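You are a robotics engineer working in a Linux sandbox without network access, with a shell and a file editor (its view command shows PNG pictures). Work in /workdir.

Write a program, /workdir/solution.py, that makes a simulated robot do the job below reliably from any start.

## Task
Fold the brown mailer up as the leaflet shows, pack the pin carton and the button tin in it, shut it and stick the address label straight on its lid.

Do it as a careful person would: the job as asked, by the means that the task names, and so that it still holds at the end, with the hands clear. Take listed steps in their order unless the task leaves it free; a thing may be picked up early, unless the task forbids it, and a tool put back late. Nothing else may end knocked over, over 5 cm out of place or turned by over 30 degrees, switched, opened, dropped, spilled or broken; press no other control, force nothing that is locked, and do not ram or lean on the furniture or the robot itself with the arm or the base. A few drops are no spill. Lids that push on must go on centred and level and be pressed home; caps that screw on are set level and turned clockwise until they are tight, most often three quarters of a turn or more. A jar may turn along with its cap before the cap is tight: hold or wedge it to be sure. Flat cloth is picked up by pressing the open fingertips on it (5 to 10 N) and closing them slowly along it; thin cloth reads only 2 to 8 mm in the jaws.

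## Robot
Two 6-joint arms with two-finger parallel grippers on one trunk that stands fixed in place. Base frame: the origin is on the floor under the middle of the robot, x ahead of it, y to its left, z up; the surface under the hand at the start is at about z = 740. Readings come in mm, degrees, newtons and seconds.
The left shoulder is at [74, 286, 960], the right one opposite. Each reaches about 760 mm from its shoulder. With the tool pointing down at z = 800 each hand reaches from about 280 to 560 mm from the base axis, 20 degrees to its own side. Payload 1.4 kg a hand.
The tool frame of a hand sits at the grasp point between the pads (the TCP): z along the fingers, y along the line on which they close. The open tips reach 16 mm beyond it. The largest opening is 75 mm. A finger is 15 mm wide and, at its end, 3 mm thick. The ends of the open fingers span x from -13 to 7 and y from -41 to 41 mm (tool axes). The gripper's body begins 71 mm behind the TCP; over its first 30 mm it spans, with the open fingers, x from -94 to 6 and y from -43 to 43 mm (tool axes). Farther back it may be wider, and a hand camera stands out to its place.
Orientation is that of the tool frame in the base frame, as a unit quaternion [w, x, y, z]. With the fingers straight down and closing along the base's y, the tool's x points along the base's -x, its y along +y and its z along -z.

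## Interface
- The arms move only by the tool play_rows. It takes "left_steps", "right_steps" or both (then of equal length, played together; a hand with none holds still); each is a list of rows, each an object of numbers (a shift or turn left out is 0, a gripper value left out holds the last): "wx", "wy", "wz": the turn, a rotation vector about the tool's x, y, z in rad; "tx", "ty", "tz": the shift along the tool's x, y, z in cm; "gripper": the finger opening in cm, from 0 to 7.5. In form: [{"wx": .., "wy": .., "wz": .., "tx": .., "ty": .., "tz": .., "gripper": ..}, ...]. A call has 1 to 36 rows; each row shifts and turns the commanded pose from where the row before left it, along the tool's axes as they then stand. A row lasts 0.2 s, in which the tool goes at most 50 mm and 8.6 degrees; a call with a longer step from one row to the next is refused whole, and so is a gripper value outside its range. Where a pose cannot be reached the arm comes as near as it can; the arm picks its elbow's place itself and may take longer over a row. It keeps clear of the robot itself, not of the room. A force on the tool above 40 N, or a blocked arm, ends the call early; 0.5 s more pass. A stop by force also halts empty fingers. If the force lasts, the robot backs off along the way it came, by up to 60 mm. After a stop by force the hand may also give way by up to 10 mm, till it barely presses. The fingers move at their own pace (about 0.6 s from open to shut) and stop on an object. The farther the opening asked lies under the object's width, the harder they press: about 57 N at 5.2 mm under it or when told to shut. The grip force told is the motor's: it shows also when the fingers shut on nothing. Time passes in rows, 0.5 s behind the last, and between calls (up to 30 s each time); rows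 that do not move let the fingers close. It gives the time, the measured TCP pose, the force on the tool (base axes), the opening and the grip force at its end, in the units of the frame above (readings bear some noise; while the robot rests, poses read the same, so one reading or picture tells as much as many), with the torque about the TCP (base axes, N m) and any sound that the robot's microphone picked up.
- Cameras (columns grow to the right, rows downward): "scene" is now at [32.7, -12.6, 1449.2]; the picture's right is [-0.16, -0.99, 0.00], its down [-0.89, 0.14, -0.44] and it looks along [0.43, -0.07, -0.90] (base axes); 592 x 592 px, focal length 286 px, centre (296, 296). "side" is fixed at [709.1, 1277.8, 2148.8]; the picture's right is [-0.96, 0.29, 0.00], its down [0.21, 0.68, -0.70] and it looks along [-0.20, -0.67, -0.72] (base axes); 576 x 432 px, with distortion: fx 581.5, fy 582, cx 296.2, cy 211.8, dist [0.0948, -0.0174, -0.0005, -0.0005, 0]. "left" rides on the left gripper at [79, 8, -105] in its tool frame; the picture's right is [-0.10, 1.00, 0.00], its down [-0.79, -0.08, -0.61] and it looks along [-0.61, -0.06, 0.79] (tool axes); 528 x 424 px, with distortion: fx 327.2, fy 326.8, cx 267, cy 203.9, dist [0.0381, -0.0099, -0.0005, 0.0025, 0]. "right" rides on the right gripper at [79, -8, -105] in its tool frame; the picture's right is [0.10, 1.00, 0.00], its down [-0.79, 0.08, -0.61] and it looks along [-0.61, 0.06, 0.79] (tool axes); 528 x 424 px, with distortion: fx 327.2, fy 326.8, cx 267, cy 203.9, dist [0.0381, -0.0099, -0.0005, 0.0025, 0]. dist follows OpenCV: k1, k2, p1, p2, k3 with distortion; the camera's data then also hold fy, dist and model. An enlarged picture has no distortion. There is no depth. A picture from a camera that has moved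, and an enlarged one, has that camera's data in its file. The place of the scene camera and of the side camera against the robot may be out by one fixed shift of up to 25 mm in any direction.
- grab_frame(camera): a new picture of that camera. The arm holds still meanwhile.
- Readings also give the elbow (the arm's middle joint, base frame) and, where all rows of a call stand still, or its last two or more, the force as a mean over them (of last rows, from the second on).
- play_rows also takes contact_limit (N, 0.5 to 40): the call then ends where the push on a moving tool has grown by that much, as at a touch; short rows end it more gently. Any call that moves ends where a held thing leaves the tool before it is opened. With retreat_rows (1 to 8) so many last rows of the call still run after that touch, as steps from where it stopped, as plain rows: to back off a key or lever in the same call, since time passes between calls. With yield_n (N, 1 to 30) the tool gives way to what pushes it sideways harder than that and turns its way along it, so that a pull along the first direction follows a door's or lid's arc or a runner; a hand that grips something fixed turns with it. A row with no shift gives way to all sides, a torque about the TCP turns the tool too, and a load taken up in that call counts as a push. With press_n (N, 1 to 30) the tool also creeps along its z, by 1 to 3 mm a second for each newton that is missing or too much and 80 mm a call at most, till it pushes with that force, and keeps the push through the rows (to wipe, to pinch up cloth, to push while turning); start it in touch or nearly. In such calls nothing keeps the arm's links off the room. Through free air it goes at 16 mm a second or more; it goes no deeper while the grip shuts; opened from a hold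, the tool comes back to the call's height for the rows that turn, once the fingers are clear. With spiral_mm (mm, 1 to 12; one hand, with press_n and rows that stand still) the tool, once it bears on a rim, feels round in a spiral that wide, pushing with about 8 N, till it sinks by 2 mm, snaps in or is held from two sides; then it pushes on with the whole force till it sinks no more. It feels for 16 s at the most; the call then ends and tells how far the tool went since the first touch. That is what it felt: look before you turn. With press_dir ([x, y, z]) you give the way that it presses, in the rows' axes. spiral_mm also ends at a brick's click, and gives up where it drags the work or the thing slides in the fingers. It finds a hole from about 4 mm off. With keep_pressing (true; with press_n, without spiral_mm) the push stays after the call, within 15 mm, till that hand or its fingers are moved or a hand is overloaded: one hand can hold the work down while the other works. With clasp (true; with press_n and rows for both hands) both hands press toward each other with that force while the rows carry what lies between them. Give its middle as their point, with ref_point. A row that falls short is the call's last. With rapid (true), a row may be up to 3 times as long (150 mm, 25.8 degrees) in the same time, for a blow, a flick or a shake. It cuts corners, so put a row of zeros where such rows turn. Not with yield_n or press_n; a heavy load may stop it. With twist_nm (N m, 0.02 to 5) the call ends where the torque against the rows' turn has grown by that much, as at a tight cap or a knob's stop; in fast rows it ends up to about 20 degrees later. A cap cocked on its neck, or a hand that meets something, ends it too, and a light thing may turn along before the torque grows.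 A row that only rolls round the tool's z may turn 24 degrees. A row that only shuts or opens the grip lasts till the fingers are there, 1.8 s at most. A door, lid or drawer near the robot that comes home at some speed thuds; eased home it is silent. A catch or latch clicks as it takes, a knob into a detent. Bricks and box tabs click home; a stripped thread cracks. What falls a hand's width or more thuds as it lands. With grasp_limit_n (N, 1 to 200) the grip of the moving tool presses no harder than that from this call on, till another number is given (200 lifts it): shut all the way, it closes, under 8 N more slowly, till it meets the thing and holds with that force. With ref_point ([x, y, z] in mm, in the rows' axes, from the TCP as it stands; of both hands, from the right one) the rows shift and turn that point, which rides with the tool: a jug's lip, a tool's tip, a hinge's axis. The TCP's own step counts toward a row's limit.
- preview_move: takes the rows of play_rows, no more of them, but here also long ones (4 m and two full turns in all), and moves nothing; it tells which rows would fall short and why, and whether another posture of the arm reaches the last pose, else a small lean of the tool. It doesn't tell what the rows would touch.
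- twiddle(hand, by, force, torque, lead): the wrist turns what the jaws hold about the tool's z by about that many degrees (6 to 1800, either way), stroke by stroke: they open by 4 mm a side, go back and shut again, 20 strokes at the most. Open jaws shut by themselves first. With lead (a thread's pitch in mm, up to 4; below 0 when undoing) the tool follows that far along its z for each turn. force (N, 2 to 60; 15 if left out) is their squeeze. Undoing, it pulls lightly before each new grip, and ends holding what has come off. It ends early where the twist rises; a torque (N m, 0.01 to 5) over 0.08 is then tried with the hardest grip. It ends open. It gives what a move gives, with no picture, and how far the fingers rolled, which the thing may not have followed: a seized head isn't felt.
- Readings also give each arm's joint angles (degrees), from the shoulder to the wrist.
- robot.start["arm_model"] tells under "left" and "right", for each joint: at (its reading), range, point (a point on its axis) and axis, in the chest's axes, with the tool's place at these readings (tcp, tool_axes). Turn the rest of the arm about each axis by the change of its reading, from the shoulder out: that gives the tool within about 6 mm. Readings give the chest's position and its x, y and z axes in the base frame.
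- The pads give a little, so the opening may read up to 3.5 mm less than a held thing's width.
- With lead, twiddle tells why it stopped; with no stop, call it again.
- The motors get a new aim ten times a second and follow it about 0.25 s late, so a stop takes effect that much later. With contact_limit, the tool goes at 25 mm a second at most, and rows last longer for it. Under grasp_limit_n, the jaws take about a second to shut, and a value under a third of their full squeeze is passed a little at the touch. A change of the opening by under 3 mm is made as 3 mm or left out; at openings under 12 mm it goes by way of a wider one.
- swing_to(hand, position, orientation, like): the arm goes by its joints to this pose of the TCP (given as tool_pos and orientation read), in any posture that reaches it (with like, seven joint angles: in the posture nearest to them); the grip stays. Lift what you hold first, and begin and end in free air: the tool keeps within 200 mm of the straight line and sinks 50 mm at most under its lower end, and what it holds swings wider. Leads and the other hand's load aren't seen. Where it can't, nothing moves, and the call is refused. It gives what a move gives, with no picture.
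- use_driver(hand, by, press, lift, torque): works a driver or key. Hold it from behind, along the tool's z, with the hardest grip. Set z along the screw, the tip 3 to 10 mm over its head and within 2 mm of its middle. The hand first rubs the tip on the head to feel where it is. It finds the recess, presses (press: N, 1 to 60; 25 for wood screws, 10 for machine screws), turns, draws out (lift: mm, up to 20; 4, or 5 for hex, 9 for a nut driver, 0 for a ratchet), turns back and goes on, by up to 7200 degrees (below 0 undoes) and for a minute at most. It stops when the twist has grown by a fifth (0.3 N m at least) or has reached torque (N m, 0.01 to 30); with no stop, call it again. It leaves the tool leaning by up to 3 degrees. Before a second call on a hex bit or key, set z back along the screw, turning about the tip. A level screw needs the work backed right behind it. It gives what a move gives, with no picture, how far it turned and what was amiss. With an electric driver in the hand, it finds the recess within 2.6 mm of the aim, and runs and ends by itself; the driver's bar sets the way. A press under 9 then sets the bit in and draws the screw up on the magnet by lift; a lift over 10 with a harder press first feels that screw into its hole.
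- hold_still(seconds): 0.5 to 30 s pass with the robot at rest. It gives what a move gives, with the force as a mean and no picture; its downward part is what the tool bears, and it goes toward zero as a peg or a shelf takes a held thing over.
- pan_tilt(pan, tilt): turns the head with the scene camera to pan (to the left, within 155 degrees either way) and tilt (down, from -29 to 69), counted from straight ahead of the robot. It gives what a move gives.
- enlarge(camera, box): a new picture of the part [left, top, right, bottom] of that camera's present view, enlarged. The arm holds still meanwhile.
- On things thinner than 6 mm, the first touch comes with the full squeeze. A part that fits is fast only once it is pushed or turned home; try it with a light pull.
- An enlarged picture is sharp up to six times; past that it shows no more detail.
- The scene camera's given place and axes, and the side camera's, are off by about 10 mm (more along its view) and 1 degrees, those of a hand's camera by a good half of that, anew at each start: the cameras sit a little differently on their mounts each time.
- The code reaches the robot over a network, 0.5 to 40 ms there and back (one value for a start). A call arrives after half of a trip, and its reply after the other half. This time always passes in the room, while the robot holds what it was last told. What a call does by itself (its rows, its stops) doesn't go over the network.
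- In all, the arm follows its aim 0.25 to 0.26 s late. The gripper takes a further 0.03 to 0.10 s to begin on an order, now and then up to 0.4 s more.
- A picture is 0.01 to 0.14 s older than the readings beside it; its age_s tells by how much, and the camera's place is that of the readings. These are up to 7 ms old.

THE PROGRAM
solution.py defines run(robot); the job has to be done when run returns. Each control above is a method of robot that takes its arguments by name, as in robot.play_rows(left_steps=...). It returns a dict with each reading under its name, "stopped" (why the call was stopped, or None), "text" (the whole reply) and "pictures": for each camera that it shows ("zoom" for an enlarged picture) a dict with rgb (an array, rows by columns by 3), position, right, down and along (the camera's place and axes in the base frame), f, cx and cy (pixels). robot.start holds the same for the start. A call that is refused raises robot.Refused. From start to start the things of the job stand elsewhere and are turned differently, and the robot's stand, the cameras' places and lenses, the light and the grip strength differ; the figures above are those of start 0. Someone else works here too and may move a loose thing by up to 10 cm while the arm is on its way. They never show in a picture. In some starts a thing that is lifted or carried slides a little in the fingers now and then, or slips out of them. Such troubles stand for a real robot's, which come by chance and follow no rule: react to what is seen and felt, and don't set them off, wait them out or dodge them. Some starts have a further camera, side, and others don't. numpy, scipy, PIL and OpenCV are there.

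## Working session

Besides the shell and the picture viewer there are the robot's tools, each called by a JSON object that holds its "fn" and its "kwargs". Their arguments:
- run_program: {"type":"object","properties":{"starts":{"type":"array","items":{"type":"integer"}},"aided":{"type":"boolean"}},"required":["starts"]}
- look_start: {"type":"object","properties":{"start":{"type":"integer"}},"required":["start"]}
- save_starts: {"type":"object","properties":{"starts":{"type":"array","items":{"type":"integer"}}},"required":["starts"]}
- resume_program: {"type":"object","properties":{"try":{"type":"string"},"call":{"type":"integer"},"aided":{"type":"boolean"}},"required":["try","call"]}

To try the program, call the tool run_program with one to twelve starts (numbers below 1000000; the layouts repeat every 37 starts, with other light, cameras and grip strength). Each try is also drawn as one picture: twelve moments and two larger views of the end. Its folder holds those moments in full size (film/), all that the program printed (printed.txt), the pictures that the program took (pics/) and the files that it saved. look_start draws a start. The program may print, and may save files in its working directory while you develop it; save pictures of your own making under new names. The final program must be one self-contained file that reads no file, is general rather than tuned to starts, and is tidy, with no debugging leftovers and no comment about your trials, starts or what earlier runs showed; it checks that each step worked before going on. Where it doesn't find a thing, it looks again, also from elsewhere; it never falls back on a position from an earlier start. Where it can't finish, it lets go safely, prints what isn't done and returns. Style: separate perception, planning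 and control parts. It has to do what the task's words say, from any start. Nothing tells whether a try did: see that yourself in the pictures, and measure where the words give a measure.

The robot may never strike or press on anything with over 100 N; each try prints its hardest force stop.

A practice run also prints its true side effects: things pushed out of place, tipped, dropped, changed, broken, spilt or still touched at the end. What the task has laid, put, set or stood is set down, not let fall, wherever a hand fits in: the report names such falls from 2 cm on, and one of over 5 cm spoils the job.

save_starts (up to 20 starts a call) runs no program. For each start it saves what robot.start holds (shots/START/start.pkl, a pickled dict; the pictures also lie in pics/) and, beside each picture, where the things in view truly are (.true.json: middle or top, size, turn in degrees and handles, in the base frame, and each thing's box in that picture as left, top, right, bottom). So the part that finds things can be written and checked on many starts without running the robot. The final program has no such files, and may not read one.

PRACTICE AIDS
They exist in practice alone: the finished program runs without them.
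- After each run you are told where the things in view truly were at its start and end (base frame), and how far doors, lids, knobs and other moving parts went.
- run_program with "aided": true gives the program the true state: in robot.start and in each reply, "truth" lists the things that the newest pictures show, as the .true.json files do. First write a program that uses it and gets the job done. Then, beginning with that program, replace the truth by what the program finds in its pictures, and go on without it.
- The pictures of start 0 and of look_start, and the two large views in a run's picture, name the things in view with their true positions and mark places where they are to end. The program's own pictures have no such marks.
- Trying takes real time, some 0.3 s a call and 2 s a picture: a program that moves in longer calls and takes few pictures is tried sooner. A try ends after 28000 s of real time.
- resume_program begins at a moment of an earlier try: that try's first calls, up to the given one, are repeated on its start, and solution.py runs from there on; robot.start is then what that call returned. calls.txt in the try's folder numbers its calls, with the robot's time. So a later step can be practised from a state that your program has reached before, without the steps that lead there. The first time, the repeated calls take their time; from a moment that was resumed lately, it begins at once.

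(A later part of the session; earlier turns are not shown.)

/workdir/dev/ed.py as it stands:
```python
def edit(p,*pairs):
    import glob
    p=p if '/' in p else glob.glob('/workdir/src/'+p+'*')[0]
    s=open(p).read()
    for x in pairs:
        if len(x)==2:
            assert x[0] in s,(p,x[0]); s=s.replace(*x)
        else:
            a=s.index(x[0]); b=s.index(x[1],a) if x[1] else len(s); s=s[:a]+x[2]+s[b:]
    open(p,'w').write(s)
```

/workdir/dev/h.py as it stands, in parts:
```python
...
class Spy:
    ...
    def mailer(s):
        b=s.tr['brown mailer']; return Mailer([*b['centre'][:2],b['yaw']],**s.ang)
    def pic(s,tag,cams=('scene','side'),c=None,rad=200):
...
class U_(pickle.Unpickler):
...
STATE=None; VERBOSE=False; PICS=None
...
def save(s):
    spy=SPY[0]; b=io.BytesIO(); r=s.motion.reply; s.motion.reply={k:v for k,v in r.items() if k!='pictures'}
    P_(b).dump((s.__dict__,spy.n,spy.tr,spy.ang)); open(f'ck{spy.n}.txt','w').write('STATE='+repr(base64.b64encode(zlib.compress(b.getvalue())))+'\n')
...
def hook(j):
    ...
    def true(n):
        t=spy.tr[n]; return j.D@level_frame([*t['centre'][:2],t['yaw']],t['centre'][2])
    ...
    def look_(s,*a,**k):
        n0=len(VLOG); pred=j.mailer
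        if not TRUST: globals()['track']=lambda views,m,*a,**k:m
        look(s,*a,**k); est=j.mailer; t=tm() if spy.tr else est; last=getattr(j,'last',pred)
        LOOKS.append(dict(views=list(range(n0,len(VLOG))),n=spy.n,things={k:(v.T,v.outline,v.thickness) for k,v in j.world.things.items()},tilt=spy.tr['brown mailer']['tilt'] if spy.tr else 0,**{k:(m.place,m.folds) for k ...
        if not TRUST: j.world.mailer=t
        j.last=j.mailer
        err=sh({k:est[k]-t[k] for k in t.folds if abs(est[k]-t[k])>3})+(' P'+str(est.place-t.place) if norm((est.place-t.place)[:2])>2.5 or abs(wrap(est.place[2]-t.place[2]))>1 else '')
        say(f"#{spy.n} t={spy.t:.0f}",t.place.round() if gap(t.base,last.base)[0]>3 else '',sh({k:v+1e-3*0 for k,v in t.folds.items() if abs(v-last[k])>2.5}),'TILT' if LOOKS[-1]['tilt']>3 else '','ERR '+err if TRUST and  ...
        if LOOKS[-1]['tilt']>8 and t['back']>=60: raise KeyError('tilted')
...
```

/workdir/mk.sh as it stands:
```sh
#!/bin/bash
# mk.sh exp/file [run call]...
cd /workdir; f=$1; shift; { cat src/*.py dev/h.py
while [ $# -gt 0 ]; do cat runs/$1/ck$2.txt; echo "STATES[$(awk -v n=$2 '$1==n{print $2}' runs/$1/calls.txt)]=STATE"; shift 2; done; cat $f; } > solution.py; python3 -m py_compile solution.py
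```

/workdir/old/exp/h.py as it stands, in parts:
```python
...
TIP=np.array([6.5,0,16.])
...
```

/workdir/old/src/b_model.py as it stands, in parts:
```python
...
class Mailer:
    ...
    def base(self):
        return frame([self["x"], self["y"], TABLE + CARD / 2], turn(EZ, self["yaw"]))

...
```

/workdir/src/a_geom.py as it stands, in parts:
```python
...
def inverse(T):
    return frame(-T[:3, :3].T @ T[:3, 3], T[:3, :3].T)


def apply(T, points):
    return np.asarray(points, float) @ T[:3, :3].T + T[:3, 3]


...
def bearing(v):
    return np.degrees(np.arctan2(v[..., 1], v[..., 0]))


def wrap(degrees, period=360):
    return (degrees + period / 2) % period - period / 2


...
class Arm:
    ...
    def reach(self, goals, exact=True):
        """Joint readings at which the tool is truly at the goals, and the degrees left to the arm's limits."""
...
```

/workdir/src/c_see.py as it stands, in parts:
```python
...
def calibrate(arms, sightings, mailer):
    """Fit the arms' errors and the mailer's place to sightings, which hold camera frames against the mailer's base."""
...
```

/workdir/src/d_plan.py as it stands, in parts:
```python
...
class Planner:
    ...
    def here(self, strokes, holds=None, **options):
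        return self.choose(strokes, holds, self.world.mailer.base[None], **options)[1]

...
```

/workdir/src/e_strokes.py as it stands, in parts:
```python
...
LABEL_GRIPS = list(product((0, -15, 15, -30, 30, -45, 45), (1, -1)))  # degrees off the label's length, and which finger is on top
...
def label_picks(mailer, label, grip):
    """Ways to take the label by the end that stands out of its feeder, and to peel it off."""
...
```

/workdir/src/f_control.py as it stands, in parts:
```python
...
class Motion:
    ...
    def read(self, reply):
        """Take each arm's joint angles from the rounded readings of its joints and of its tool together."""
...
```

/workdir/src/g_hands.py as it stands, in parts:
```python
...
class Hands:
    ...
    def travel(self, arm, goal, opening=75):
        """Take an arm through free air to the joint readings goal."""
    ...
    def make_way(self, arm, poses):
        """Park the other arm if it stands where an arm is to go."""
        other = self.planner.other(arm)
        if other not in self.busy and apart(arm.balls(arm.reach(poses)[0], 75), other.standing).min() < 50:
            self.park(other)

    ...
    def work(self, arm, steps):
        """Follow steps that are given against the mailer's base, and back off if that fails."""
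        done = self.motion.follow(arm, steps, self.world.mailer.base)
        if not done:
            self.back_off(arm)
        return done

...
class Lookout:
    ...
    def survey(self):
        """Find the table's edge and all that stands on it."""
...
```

View /workdir/runs/119_start6/m.png

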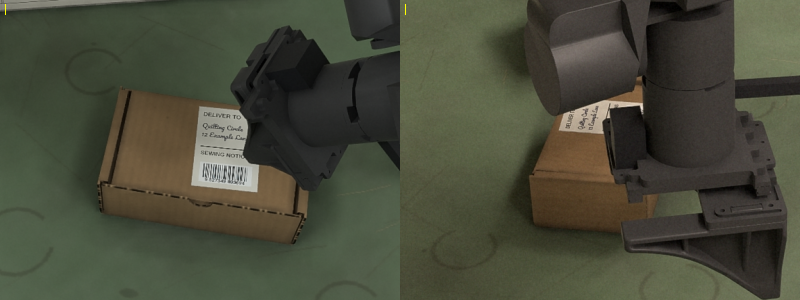

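```bash
cd /workdir && python3 - <<'E'
exec(open('dev/ed.py').read())
edit('dev/h.py',("globals()['track']=lambda views,m,*a,**k:m","globals()['track']=lambda views,l,m:(m,1)"))
E
cat > exp/l2.py <<'E'
def main(j,spy):
    if not STATE: j.lookout.calibrate()
    if j.world.label is None: j.lookout.survey(); save(j); print('ck',spy.n)
    P=j.planner; label=j.world.label; arm=j.arms[1]
    plans={g:P.here(label_picks(j.mailer,label,g),spare=['feeder'],arms=[arm]) for g in LABEL_GRIPS}
    plans={g:p for g,p in plans.items() if p}
    print({g:round(np.degrees(np.arcsin(-p.stroke.poses[0][2,2]))) for g,p in plans.items()})
    g,p=next(iter(plans.items())); st=p.stroke; base=j.mailer.base
    j.hands.make_way(arm,base@st.poses); j.hands.travel(arm,arm.reach(base@st.poses[0])[0],30)
    def rep(tag):
        T=inverse(true('address label'))@arm.pose; t=spy.tr['address label']
        print(tag,spy.n,'tip',apply(inverse(label)@arm.pose,TIP),'e',inverse(label)[:3,:3]@(apply(arm.pose,TIP)-apply(arm.aimed,TIP)),'F',j.motion.reply['right_ft_force'],'w',arm.opening,'lab',apply(inverse(label),true('address label')[:3,3]),round(wrap(t['yaw']-bearing(label[:3,0]),180),1),t.get('tilt'))
        spy.pic(tag,('scene','side'),apply(arm.pose,TIP),75); spy.pic(tag,('right',))
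    j.hands.work(arm,st.work[1:3]); rep('open')
    for w in (20,12,0):
        j.hands.work(arm,[st.work[3]._replace(opening=w)]); rep(str(w))
    j.hands.work(arm,st.leave); rep('up')
E
./mk.sh exp/l2.py; cat /tmp/trk.txt
```

```text
(no output)
```

{"fn": "run_program", "kwargs": {"starts": [6,5,1], "aided": true}}

```text
start 6: the program ran to its end; ended at 195 s after 103 calls; force stops 0; side effects: pc label is still touched; picture: runs/120_start6/film.png
truly, at the start (base frame, mm): brown mailer middle [400.0, 158.0, 741.0], turned -146.0 degrees; pin carton middle [483.0, 404.0, 748.0], turned 177.0 degrees; brown mailer inside top [402.0, 155.0, 743.0], turned -146.0 degrees; button tin middle [242.0, 442.0, 748.0], turned -14.0 degrees; address label middle [463.0, -311.0, 815.0], turned -57.0 degrees; brown mailer right inner wall middle [244.0, 55.0, 741.0], turned to 0.0 degrees (shut 90.0, open 0.0); brown mailer right wall top middle [271.0, 72.0, 741.0], turned to 0.0 degrees (shut 90.0, open 0.0); brown mailer right back ear middle [350.0, 27.0, 741.0], turned to 0.0 degrees (shut 90.0, open 0.0); brown mailer right outer wall middle [298.0, 90.0, 741.0], turned to -0.0 degrees (shut 90.0, open 0.0); brown mailer right lid wing middle [405.0, -37.0, 741.0], turned to 0.0 degrees (shut 90.0, open 0.0); brown mailer right front ear middle [260.0, 163.0, 741.0], turned to -0.0 degrees (shut 90.0, open 0.0); brown mailer back wall middle [446.0, 89.0, 741.0], turned to -0.0 degrees (shut 90.0, open 0.0); brown mailer lid middle [491.0, 21.0, 741.0], turned to -0.0 degrees (shut 90.0, open 0.0); brown mailer front wall middle [354.0, 227.0, 741.0], turned to 0.0 degrees (shut 90.0, open 0.0); brown mailer left front ear middle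 [449.0, 289.0, 741.0], turned to -0.0 degrees (shut 90.0, open 0.0); brown mailer tuck flap middle [534.0, -44.0, 741.0], turned to -0.0 degrees (shut 90.0, open 0.0)
truly, at the end (base frame, mm): brown mailer middle [400.0, 158.0, 741.0], turned -146.0 degrees; pin carton middle [483.0, 404.0, 748.0], turned 177.0 degrees; brown mailer inside top [402.0, 155.0, 743.0], turned -146.0 degrees; button tin middle [242.0, 442.0, 748.0], turned -14.0 degrees; address label middle [469.0, -305.0, 854.0], turned -57.0 degrees; label feeder middle [497.0, -289.0, 777.0], turned -57.0 degrees; brown mailer front wall middle [354.0, 227.0, 741.0], turned to 0.0 degrees (shut 90.0, open 0.0); brown mailer left front ear middle [449.0, 289.0, 741.0], turned to -0.0 degrees (shut 90.0, open 0.0); brown mailer right front ear middle [260.0, 163.0, 741.0], turned to -0.0 degrees (shut 90.0, open 0.0); brown mailer right lid wing middle [405.0, -37.0, 741.0], turned to 0.0 degrees (shut 90.0, open 0.0); brown mailer tuck flap middle [534.0, -44.0, 741.0], turned to -0.0 degrees (shut 90.0, open 0.0); brown mailer left outer wall middle [502.0, 226.0, 741.0], turned to -0.0 degrees (shut 90.0, open 0.0); brown mailer left wall top middle [529.0, 244.0, 741.0], turned to 0.0 degrees (shut 90.0, open 0.0); brown mailer right outer wall middle [298.0, 90.0, 741.0], turned to -0.0 degrees (shut 90.0, open 0.0); brown mailer left inner wall middle [555.0, 261.0, 741.0], turned to 0.0 degrees (shut 90.0, open 0.0); brown mailer lid middle [491.0, 21.0, 741.0], turned to -0.0 degrees (shut 90.0, open 0.0)
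truly, parts that move: brown mailer right inner wall turns from 90 (shut) to 0 (open) degrees: 0 at the start, 0 to 0 on the way, 0 at the end; brown mailer right wall top turns from 90 (shut) to 0 (open) degrees: 0 at the start, 0 to 0 on the way, 0 at the end; brown mailer right back ear turns from 90 (shut) to 0 (open) degrees: 0 at the start, 0 to 0 on the way, 0 at the end; brown mailer right outer wall turns from 90 (shut) to 0 (open) degrees: -0 at the start, -0 to -0 on the way, -0 at the end; brown mailer right lid wing turns from 90 (shut) to 0 (open) degrees: 0 at the start, 0 to 0 on the way, 0 at the end; brown mailer right front ear turns from 90 (shut) to 0 (open) degrees: -0 at the start, -0 to -0 on the way, -0 at the end; brown mailer back wall turns from 90 (shut) to 0 (open) degrees: -0 at the start, -0 to -0 on the way, -0 at the end; brown mailer lid turns from 90 (shut) to 0 (open) degrees: -0 at the start, -0 to -0 on the way, -0 at the end
cal [ 394.9  160.1 -146.1] [ 400.  158. -146.] 136
    address label err [2.2 1.5] 0.5 at [ 457. -309.  815.]
    pin carton err [ 2.  -1.6] 0.9 at [478. 406. 748.]
    button tin err [-4.3 -0.4] -0.5 at [237. 444. 748.]
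ck 77
{(0, -1): 32, (-15, 1): 42, (-15, -1): 42, (15, -1): 31, (-30, 1): 44, (-30, -1): 44, (30, -1): 27, (-45, 1): 35, (-45, -1): 39}
open 82 tip [  0.3 -30.2  -0. ] e [ 0.3  0.4 -0. ] F [-3.2, 0.8, 3.0] w 29.5 lab [-2.2 -1.5  0. ] -0.4 0
20 88 tip [  1.7 -29.5  -0.9] e [ 1.8  1.  -0.9] F [-0.4, -0.5, 1.3] w 19.6 lab [-2.2 -1.5  0. ] -0.4 0
12 92 tip [  1.6 -29.5  -1. ] e [ 1.6  1.  -1. ] F [0.5, -1.2, 0.0] w 11.5 lab [-2.2 -1.5  0. ] -0.4 0
0 96 tip [  1.3 -26.4   6.1] e [1.3 4.1 6.1] F [-4.7, -1.1, 6.6] w 0.4 lab [-1.9  0.7  7. ] -0.4 0
up 100 tip [  0.2 -13.6  57. ] e [ 0.2  0.2 -1.3] F [-0.1, -0.9, -3.9] w 0.3 lab [-3.9  6.8 39. ] 0.6 38
real 194 cpu 14

start 5: the program ran to its end; ended at 189 s after 101 calls; force stops 0; side effects: pc label is still touched; picture: runs/120_start5/film.png
truly, at the start (base frame, mm): brown mailer middle [369.0, -107.0, 741.0], turned 35.0 degrees; pin carton middle [554.0, 244.0, 748.0], turned 91.0 degrees; brown mailer inside top [367.0, -103.0, 743.0], turned 35.0 degrees; button tin middle [244.0, 253.0, 748.0], turned -19.0 degrees; address label middle [395.0, -363.0, 815.0], turned -81.0 degrees; brown mailer front wall middle [417.0, -174.0, 741.0], turned to 0.0 degrees (shut 90.0, open 0.0); brown mailer right lid wing middle [358.0, 88.0, 741.0], turned to 0.0 degrees (shut 90.0, open 0.0); brown mailer left front ear middle [324.0, -239.0, 741.0], turned to -0.0 degrees (shut 90.0, open 0.0); brown mailer tuck flap middle [229.0, 91.0, 741.0], turned to -0.0 degrees (shut 90.0, open 0.0); brown mailer left outer wall middle [269.0, -177.0, 741.0], turned to -0.0 degrees (shut 90.0, open 0.0); brown mailer lid middle [274.0, 28.0, 741.0], turned to -0.0 degrees (shut 90.0, open 0.0); brown mailer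 left wall top middle [243.0, -196.0, 741.0], turned to 0.0 degrees (shut 90.0, open 0.0); label feeder middle [435.0, -356.0, 777.0], turned -81.0 degrees; brown mailer right back ear middle [415.0, 26.0, 741.0], turned to 0.0 degrees (shut 90.0, open 0.0); brown mailer left inner wall middle [217.0, -215.0, 741.0], turned to 0.0 degrees (shut 90.0, open 0.0); brown mailer right front ear middle [509.0, -107.0, 741.0], turned to -0.0 degrees (shut 90.0, open 0.0)
truly, at the end (base frame, mm): brown mailer middle [369.0, -107.0, 741.0], turned 35.0 degrees; pin carton middle [554.0, 244.0, 748.0], turned 91.0 degrees; brown mailer inside top [367.0, -103.0, 743.0], turned 35.0 degrees; button tin middle [244.0, 253.0, 748.0], turned -19.0 degrees; address label middle [414.0, -356.0, 872.0], turned -80.0 degrees; label feeder middle [435.0, -356.0, 777.0], turned -81.0 degrees; brown mailer left front ear middle [324.0, -239.0, 741.0], turned to -0.0 degrees (shut 90.0, open 0.0); brown mailer tuck flap middle [229.0, 91.0, 741.0], turned to -0.0 degrees (shut 90.0, open 0.0); brown mailer right lid wing middle [358.0, 88.0, 741.0], turned to 0.0 degrees (shut 90.0, open 0.0); brown mailer front wall middle [417.0, -174.0, 741.0], turned to 0.0 degrees (shut 90.0, open 0.0); brown mailer lid middle [274.0, 28.0, 741.0], turned to -0.0 degrees (shut 90.0, open 0.0); brown mailer left outer wall middle [269.0, -177.0, 741.0], turned to -0.0 degrees (shut 90.0, open 0.0); brown mailer left wall top middle [243.0, -196.0, 741.0], turned to 0.0 degrees (shut 90.0, open 0.0); brown mailer left inner wall middle [217.0, -215.0, 741.0], turned to 0.0 degrees (shut 90.0, open 0.0); brown mailer right back ear middle [415.0, 26.0, 741.0], turned to 0.0 degrees (shut 90.0, open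 0.0); brown mailer left lid wing middle [190.0, -32.0, 741.0], turned to 0.0 degrees (shut 90.0, open 0.0)
truly, parts that move: brown mailer front wall turns from 90 (shut) to 0 (open) degrees: 0 at the start, 0 to 0 on the way, 0 at the end; brown mailer right lid wing turns from 90 (shut) to 0 (open) degrees: 0 at the start, 0 to 0 on the way, 0 at the end; brown mailer left front ear turns from 90 (shut) to 0 (open) degrees: -0 at the start, -0 to -0 on the way, -0 at the end; brown mailer tuck flap turns from 90 (shut) to 0 (open) degrees: -0 at the start, -0 to -0 on the way, -0 at the end; brown mailer left outer wall turns from 90 (shut) to 0 (open) degrees: -0 at the start, -0 to -0 on the way, -0 at the end; brown mailer lid turns from 90 (shut) to 0 (open) degrees: -0 at the start, -0 to -0 on the way, -0 at the end; brown mailer left wall top turns from 90 (shut) to 0 (open) degrees: 0 at the start, 0 to 0 on the way, 0 at the end; brown mailer right back ear turns from 90 (shut) to 0 (open) degrees: 0 at the start, 0 to 0 on the way, 0 at the end
cal [ 365.  -104.1   35.7] [ 369. -107.   35.] 137
    address label err [ 0.9 -2.1] -0.5 at [ 394. -360.  815.]
    pin carton err [0.8 1.2] -0.3 at [546. 249. 748.]
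    button tin err [-0.3  0.8] -1.3 at [236. 254. 748.]
ck 75
{(0, 1): 44, (0, -1): 44, (-15, 1): 59, (-15, -1): 59, (15, -1): 31, (-30, 1): 50, (-30, -1): 50, (30, -1): 27, (-45, 1): 29, (-45, -1): 39, (45, -1): 22}
open 80 tip [  0.4 -30.    0.1] e [0.4 0.5 0.1] F [2.1, -1.3, -2.9] w 29.8 lab [-1.   2.1  0. ] -0.2 0
20 86 tip [  1.1 -30.3   0.4] e [1.1 0.2 0.4] F [2.8, 0.0, -3.4] w 19.7 lab [-1.   2.1  0. ] -0.2 0
12 90 tip [  1.4 -31.9  -0.8] e [ 1.4 -1.4 -0.7] F [-2.0, 0.3, 2.0] w 11.7 lab [-1.   2.1  1. ] -0.2 0
0 94 tip [  4.2 -23.4   9.2] e [4.2 7.1 9.2] F [-2.0, 0.9, 4.0] w 0.5 lab [ 0.1  9.  10. ] -0.2 0
up 98 tip [ 0.1  0.2 79. ] e [ 0.1 -0.1  2.6] F [0.2, -0.5, -2.9] w 0.5 lab [-5.1 21.9 57. ] 0.8 49
real 187 cpu 14

start 1: the program ran to its end; ended at 191 s after 105 calls; force stops 0; side effects: pc label is still touched; picture: runs/120_start1/film.png
truly, at the start (base frame, mm): brown mailer middle [483.0, -1.0, 741.0], turned 78.0 degrees; pin carton middle [509.0, 314.0, 748.0], turned -84.0 degrees; brown mailer inside top [479.0, 0.0, 743.0], turned 78.0 degrees; button tin middle [382.0, 321.0, 748.0], turned 32.0 degrees; address label middle [576.0, -236.0, 815.0], turned -57.0 degrees; brown mailer left inner wall middle [444.0, -183.0, 741.0], turned to 0.0 degrees (shut 90.0, open 0.0); brown mailer left wall top middle [451.0, -152.0, 741.0], turned to 0.0 degrees (shut 90.0, open 0.0); brown mailer left back ear middle [380.0, -95.0, 741.0], turned to 0.0 degrees (shut 90.0, open 0.0); brown mailer left outer wall middle [458.0, -120.0, 741.0], turned to -0.0 degrees (shut 90.0, open 0.0); brown mailer left lid wing middle [300.0, -67.0, 741.0], turned to 0.0 degrees (shut 90.0, open 0.0); label feeder middle [610.0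, -214.0, 777.0], turned -57.0 degrees
truly, at the end (base frame, mm): brown mailer middle [483.0, -1.0, 741.0], turned 78.0 degrees; pin carton middle [509.0, 314.0, 748.0], turned -84.0 degrees; brown mailer inside top [479.0, 0.0, 743.0], turned 78.0 degrees; button tin middle [382.0, 321.0, 748.0], turned 32.0 degrees; address label middle [579.0, -233.0, 838.0], turned -57.0 degrees; label feeder middle [610.0, -214.0, 777.0], turned -57.0 degrees; brown mailer left inner wall middle [444.0, -183.0, 741.0], turned to 0.0 degrees (shut 90.0, open 0.0); brown mailer left front ear middle [540.0, -129.0, 741.0], turned to -0.0 degrees (shut 90.0, open 0.0); brown mailer left wall top middle [451.0, -152.0, 741.0], turned to 0.0 degrees (shut 90.0, open 0.0); brown mailer left outer wall middle [458.0, -120.0, 741.0], turned to -0.0 degrees (shut 90.0, open 0.0); brown mailer right lid wing middle [343.0, 135.0, 741.0], turned to 0.0 degrees (shut 90.0, open 0.0); brown mailer right back ear middle [427.0, 128.0, 741.0], turned to 0.0 degrees (shut 90.0, open 0.0); brown mailer right inner wall middle [522.0, 182.0, 741.0], turned to 0.0 degrees (shut 90.0, open 0.0); brown mailer right wall top middle [516.0, 151.0, 741.0], turned to 0.0 degrees (shut 90.0, open 0.0); brown mailer left back ear middle [380.0, -95.0, 741.0], turned to 0.0 degrees (shut 90.0, open 0.0); brown mailer right outer wall middle [509.0, 119.0, 741.0], turned to -0.0 degrees (shut 90.0, open 0.0)
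truly, parts that move: brown mailer left inner wall turns from 90 (shut) to 0 (open) degrees: 0 at the start, 0 to 0 on the way, 0 at the end; brown mailer left wall top turns from 90 (shut) to 0 (open) degrees: 0 at the start, 0 to 0 on the way, 0 at the end; brown mailer left back ear turns from 90 (shut) to 0 (open) degrees: 0 at the start, 0 to 0 on the way, 0 at the end; brown mailer left outer wall turns from 90 (shut) to 0 (open) degrees: -0 at the start, -0 to -0 on the way, -0 at the end; brown mailer left lid wing turns from 90 (shut) to 0 (open) degrees: 0 at the start, 0 to 0 on the way, 0 at the end; brown mailer left front ear turns from 90 (shut) to 0 (open) degrees: -0 at the start, -0 to -0 on the way, -0 at the end; brown mailer back wall turns from 90 (shut) to 0 (open) degrees: -0 at the start, -0 to -0 on the way, -0 at the end; brown mailer lid turns from 90 (shut) to 0 (open) degrees: -0 at the start, -0 to -0 on the way, -0 at the end
cal [478.2   4.9  78.5] [483.  -1.  78.] 137
    address label err [ 1.6 -1.7] 0.2 at [ 573. -229.  815.]
    pin carton err [-1.9 -1. ] 0.1 at [501. 320. 748.]
    button tin err [-0.1  1.3] 0.7 at [374. 326. 748.]
ck 75
{(0, 1): 20, (0, -1): 32, (-15, 1): 31, (-15, -1): 31, (15, -1): 31, (-30, 1): 27, (-30, -1): 27, (30, -1): 27, (-45, 1): 22, (-45, -1): 22}
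open 84 tip [  0.7 -31.4  -1.4] e [ 0.7 -0.9 -1.4] F [-1.3, 1.3, -3.6] w 29.6 lab [-1.6  1.7 -0. ] -0.7 0
20 90 tip [  0.8 -31.   -1.4] e [ 0.8 -0.5 -1.4] F [-0.5, 0.0, -1.1] w 19.7 lab [-1.6  1.7 -0. ] -0.7 0
12 94 tip [  0.7 -31.1  -1.2] e [ 0.7 -0.6 -1.2] F [1.0, 0.4, -2.6] w 11.6 lab [-1.6  1.7 -0. ] -0.7 0
0 98 tip [  0.8 -29.    5.4] e [0.8 1.5 5.5] F [-3.5, -2.1, 2.7] w 0.3 lab [-1.4  3.9  5. ] -0.7 0
up 102 tip [ -0.  -24.   37.3] e [-0.  -0.2 -0.3] F [-0.9, -0.9, -4.5] w 0.3 lab [-2.5  5.8 23. ] -0.7 27
real 181 cpu 14
```

View /workdir/runs/120_start5/m.png

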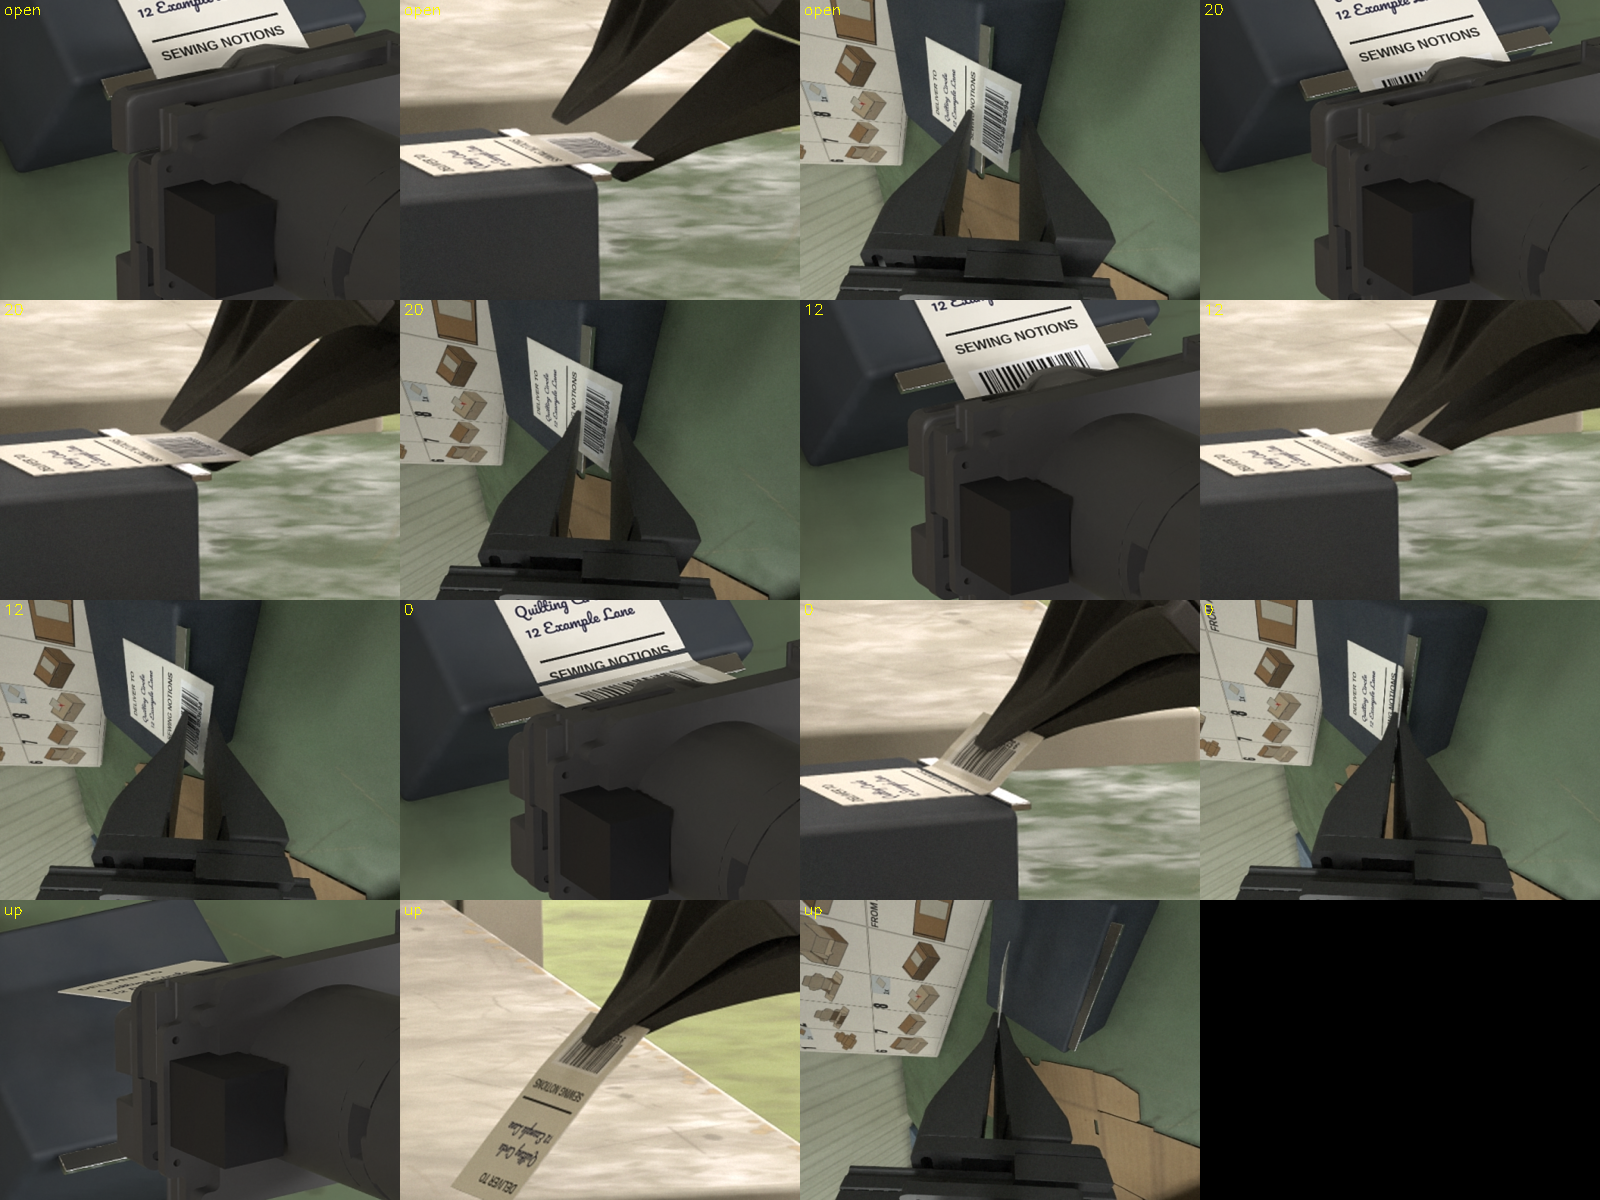

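```bash
cat /tmp/trk.txt
```

```text
119_start1 21 [-1.  -1.  -0.3] {'front_earR': (85, 90), 'back_earL': (49, 43)} q=0.89
119_start1 22 [-0.3 -1.  -0.4] {'front_earR': (85, 90), 'back_earL': (84, 78)} q=0.88
119_start1 23 [-0.  -0.4 -0.2] {'back_earL': (84, 78)} q=0.88
119_start1 24 [-1.1 -1.7 -0.3] {'back_earR': (86, 81), 'back_earL': (84, 78)} q=0.87
119_start28 16 [-0.3  0.9 -0.6] {'back_earR': (84, 79), 'back_earL': (84, 79)} q=0.88
119_start28 17 [ 0.2  0.  -0.3] {'back_earR': (84, 79), 'back_earL': (84, 79)} q=0.86
119_start28 19 [ 0.7 -0.1 -0.6] {'back': (82, 71), 'lid': (0, 14), 'wingR': (1, 9), 'topL': (38, 48), 'innerL': (70, 63)} q=0.83
119_start28 20 [ 0.4 -0.1 -0.4] {'topL': (38, 47), 'innerL': (70, 63)} q=0.89
119_start28 21 [-0.6  0.1 -0.2] {'topL': (38, 47), 'innerL': (71, 64)} q=0.87
119_start28 22 [-0.1  0.5 -0.5] {'topL': (38, 47), 'innerL': (72, 65)} q=0.86
119_start28 23 [-0.4  0.5 -0.6] {'topL': (38, 47), 'innerL': (72, 65)} q=0.88
119_start28 24 [ 0.3 -0.3 -0.6] {'topL': (38, 46), 'innerL': (72, 65)} q=0.88
119_start29 23 [ 0.2 -0.4 -0.7] {'topL': (76, 82)} q=0.89
119_start29 24 [ 0.  -0.2 -0.8] {'topL': (76, 82), 'innerL': (104, 98)} q=0.89
119_start29 25 [-0.2 -0.  -0.8] {'topL': (76, 82), 'innerL': (104, 98)} q=0.91
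119_start29 26 [-1.4 -0.3 -0.9] {'topL': (75, 82), 'innerL': (104, 98)} q=0.87
119_start29 27 [-1.3 -0.1 -0. ] {'topL': (75, 82), 'innerL': (104, 98)} q=0.88
119_start29 28 [-1.   0.1 -0.3] {'topL': (75, 82), 'innerL': (104, 98)} q=0.90
119_start29 29 [-1.6  0.3 -0.2] {'topL': (74, 82), 'innerL': (105, 98)} q=0.88
119_start29 30 [-1.2 -0.2 -0.2] {'topL': (74, 82), 'innerL': (105, 98)} q=0.86
119_start29 31 [-1.5 -0.6 -0.6] {'topL': (73, 82), 'innerL': (106, 98)} q=0.87
119_start29 32 [-1.1 -0.5 -0.2] {'topL': (73, 82), 'innerL': (106, 98)} q=0.86
119_start5 1 [  4.1 -10.8   8.1] {'back': (0, 11), 'lid': (0, 70), 'topR': (0, 81), 'innerR': (0, 33), 'back_earR': (0, 33), 'front_earR': (0, -15), 'outerL': (0, 54), 'back_earL': (0, 84)} q=0.31
119_start5 2 [-0.5  0.2 -0.2] {'topR': (0, 81), 'innerR': (0, 33)} q=0.88
119_start5 17 [ 0.  -1.1 -0.3] {'back_earR': (85, 79)} q=0.86
119_start5 20 [-0.1  0.4 -0.4] {'back_earL': (86, 80)} q=0.88
119_start5 21 [-0.3 -0.6 -0.3] {'back_earR': (85, 79)} q=0.89
119_start5 24 [-0.1 -0.8 -0.6] {'tuck': (0, -6), 'topL': (37, 45), 'innerL': (69, 64)} q=0.87
119_start5 25 [ 0.4 -0.1 -0.5] {'topL': (37, 45), 'innerL': (69, 63)} q=0.89
119_start5 26 [ 0.4 -0.4  0.1] {'topL': (37, 46), 'innerL': (71, 64)} q=0.87
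119_start5 27 [ 0.4 -0.7  0. ] {'topL': (38, 47), 'innerL': (71, 64)} q=0.87
119_start5 28 [-0.1  0.2 -0.6] {'topL': (37, 48), 'innerL': (71, 63)} q=0.89
119_start5 29 [-0.1  0.3 -0. ] {'topL': (37, 46), 'innerL': (71, 65)} q=0.89
119_start6 13 [ 1.8 -1.5  0.5] {'back_earR': (50, 45)} q=0.88
119_start6 14 [ 0.9 -1.5  0.5] {'back_earR': (87, 81)} q=0.88
119_start6 16 [ 1.5 -0.9  0.6] {'back_earL': (48, 42)} q=0.86
119_start6 18 [ 2.2 -0.1  0.3] {'back_earL': (86, 80)} q=0.87
119_start6 19 [ 1.7 -0.5  0.3] {'back_earR': (87, 81)} q=0.85
119_start6 20 [ 2.  -1.   0.5] {'back_earR': (86, 81)} q=0.87
119_start6 21 [ 0.7 -0.1  0.5] {'back_earR': (86, 81)} q=0.88
70 bad of 262 cpu 1.24
x[-1.7 -0.2  2.1]; y[-1.8 -0.3  1. ]; yaw[-0.9 -0.2  0.9]; front[-2.7 -0.7  3.6]; back[-3.9  0.   1.6]; lid[-3.6 -0.7 10. ]; tuck[-2.   1.1  4.9]; outerR[-1.3 -0.3  1.1]; topR[-1.5 -0.   2.1]; innerR[-1.5 -0.   1.9]; back_earR[-5.6 -0.3  2.2]; front_earR[-3.   0.2  3.9]; wingR[-1.9  0.2  2.9]; outerL[-2.6 -0.3  1.2]; topL[-1.   0.3 36.2]; innerL[-8.1 -0.1 73.1]; back_earL[-6.1 -0.   2. ]; front_earL[-3.2 -0.   8.4]; wingL[-1.9  0.1  5.5]; rear[0. 0. 0.]; q[71.4 89.7 97.6]
```

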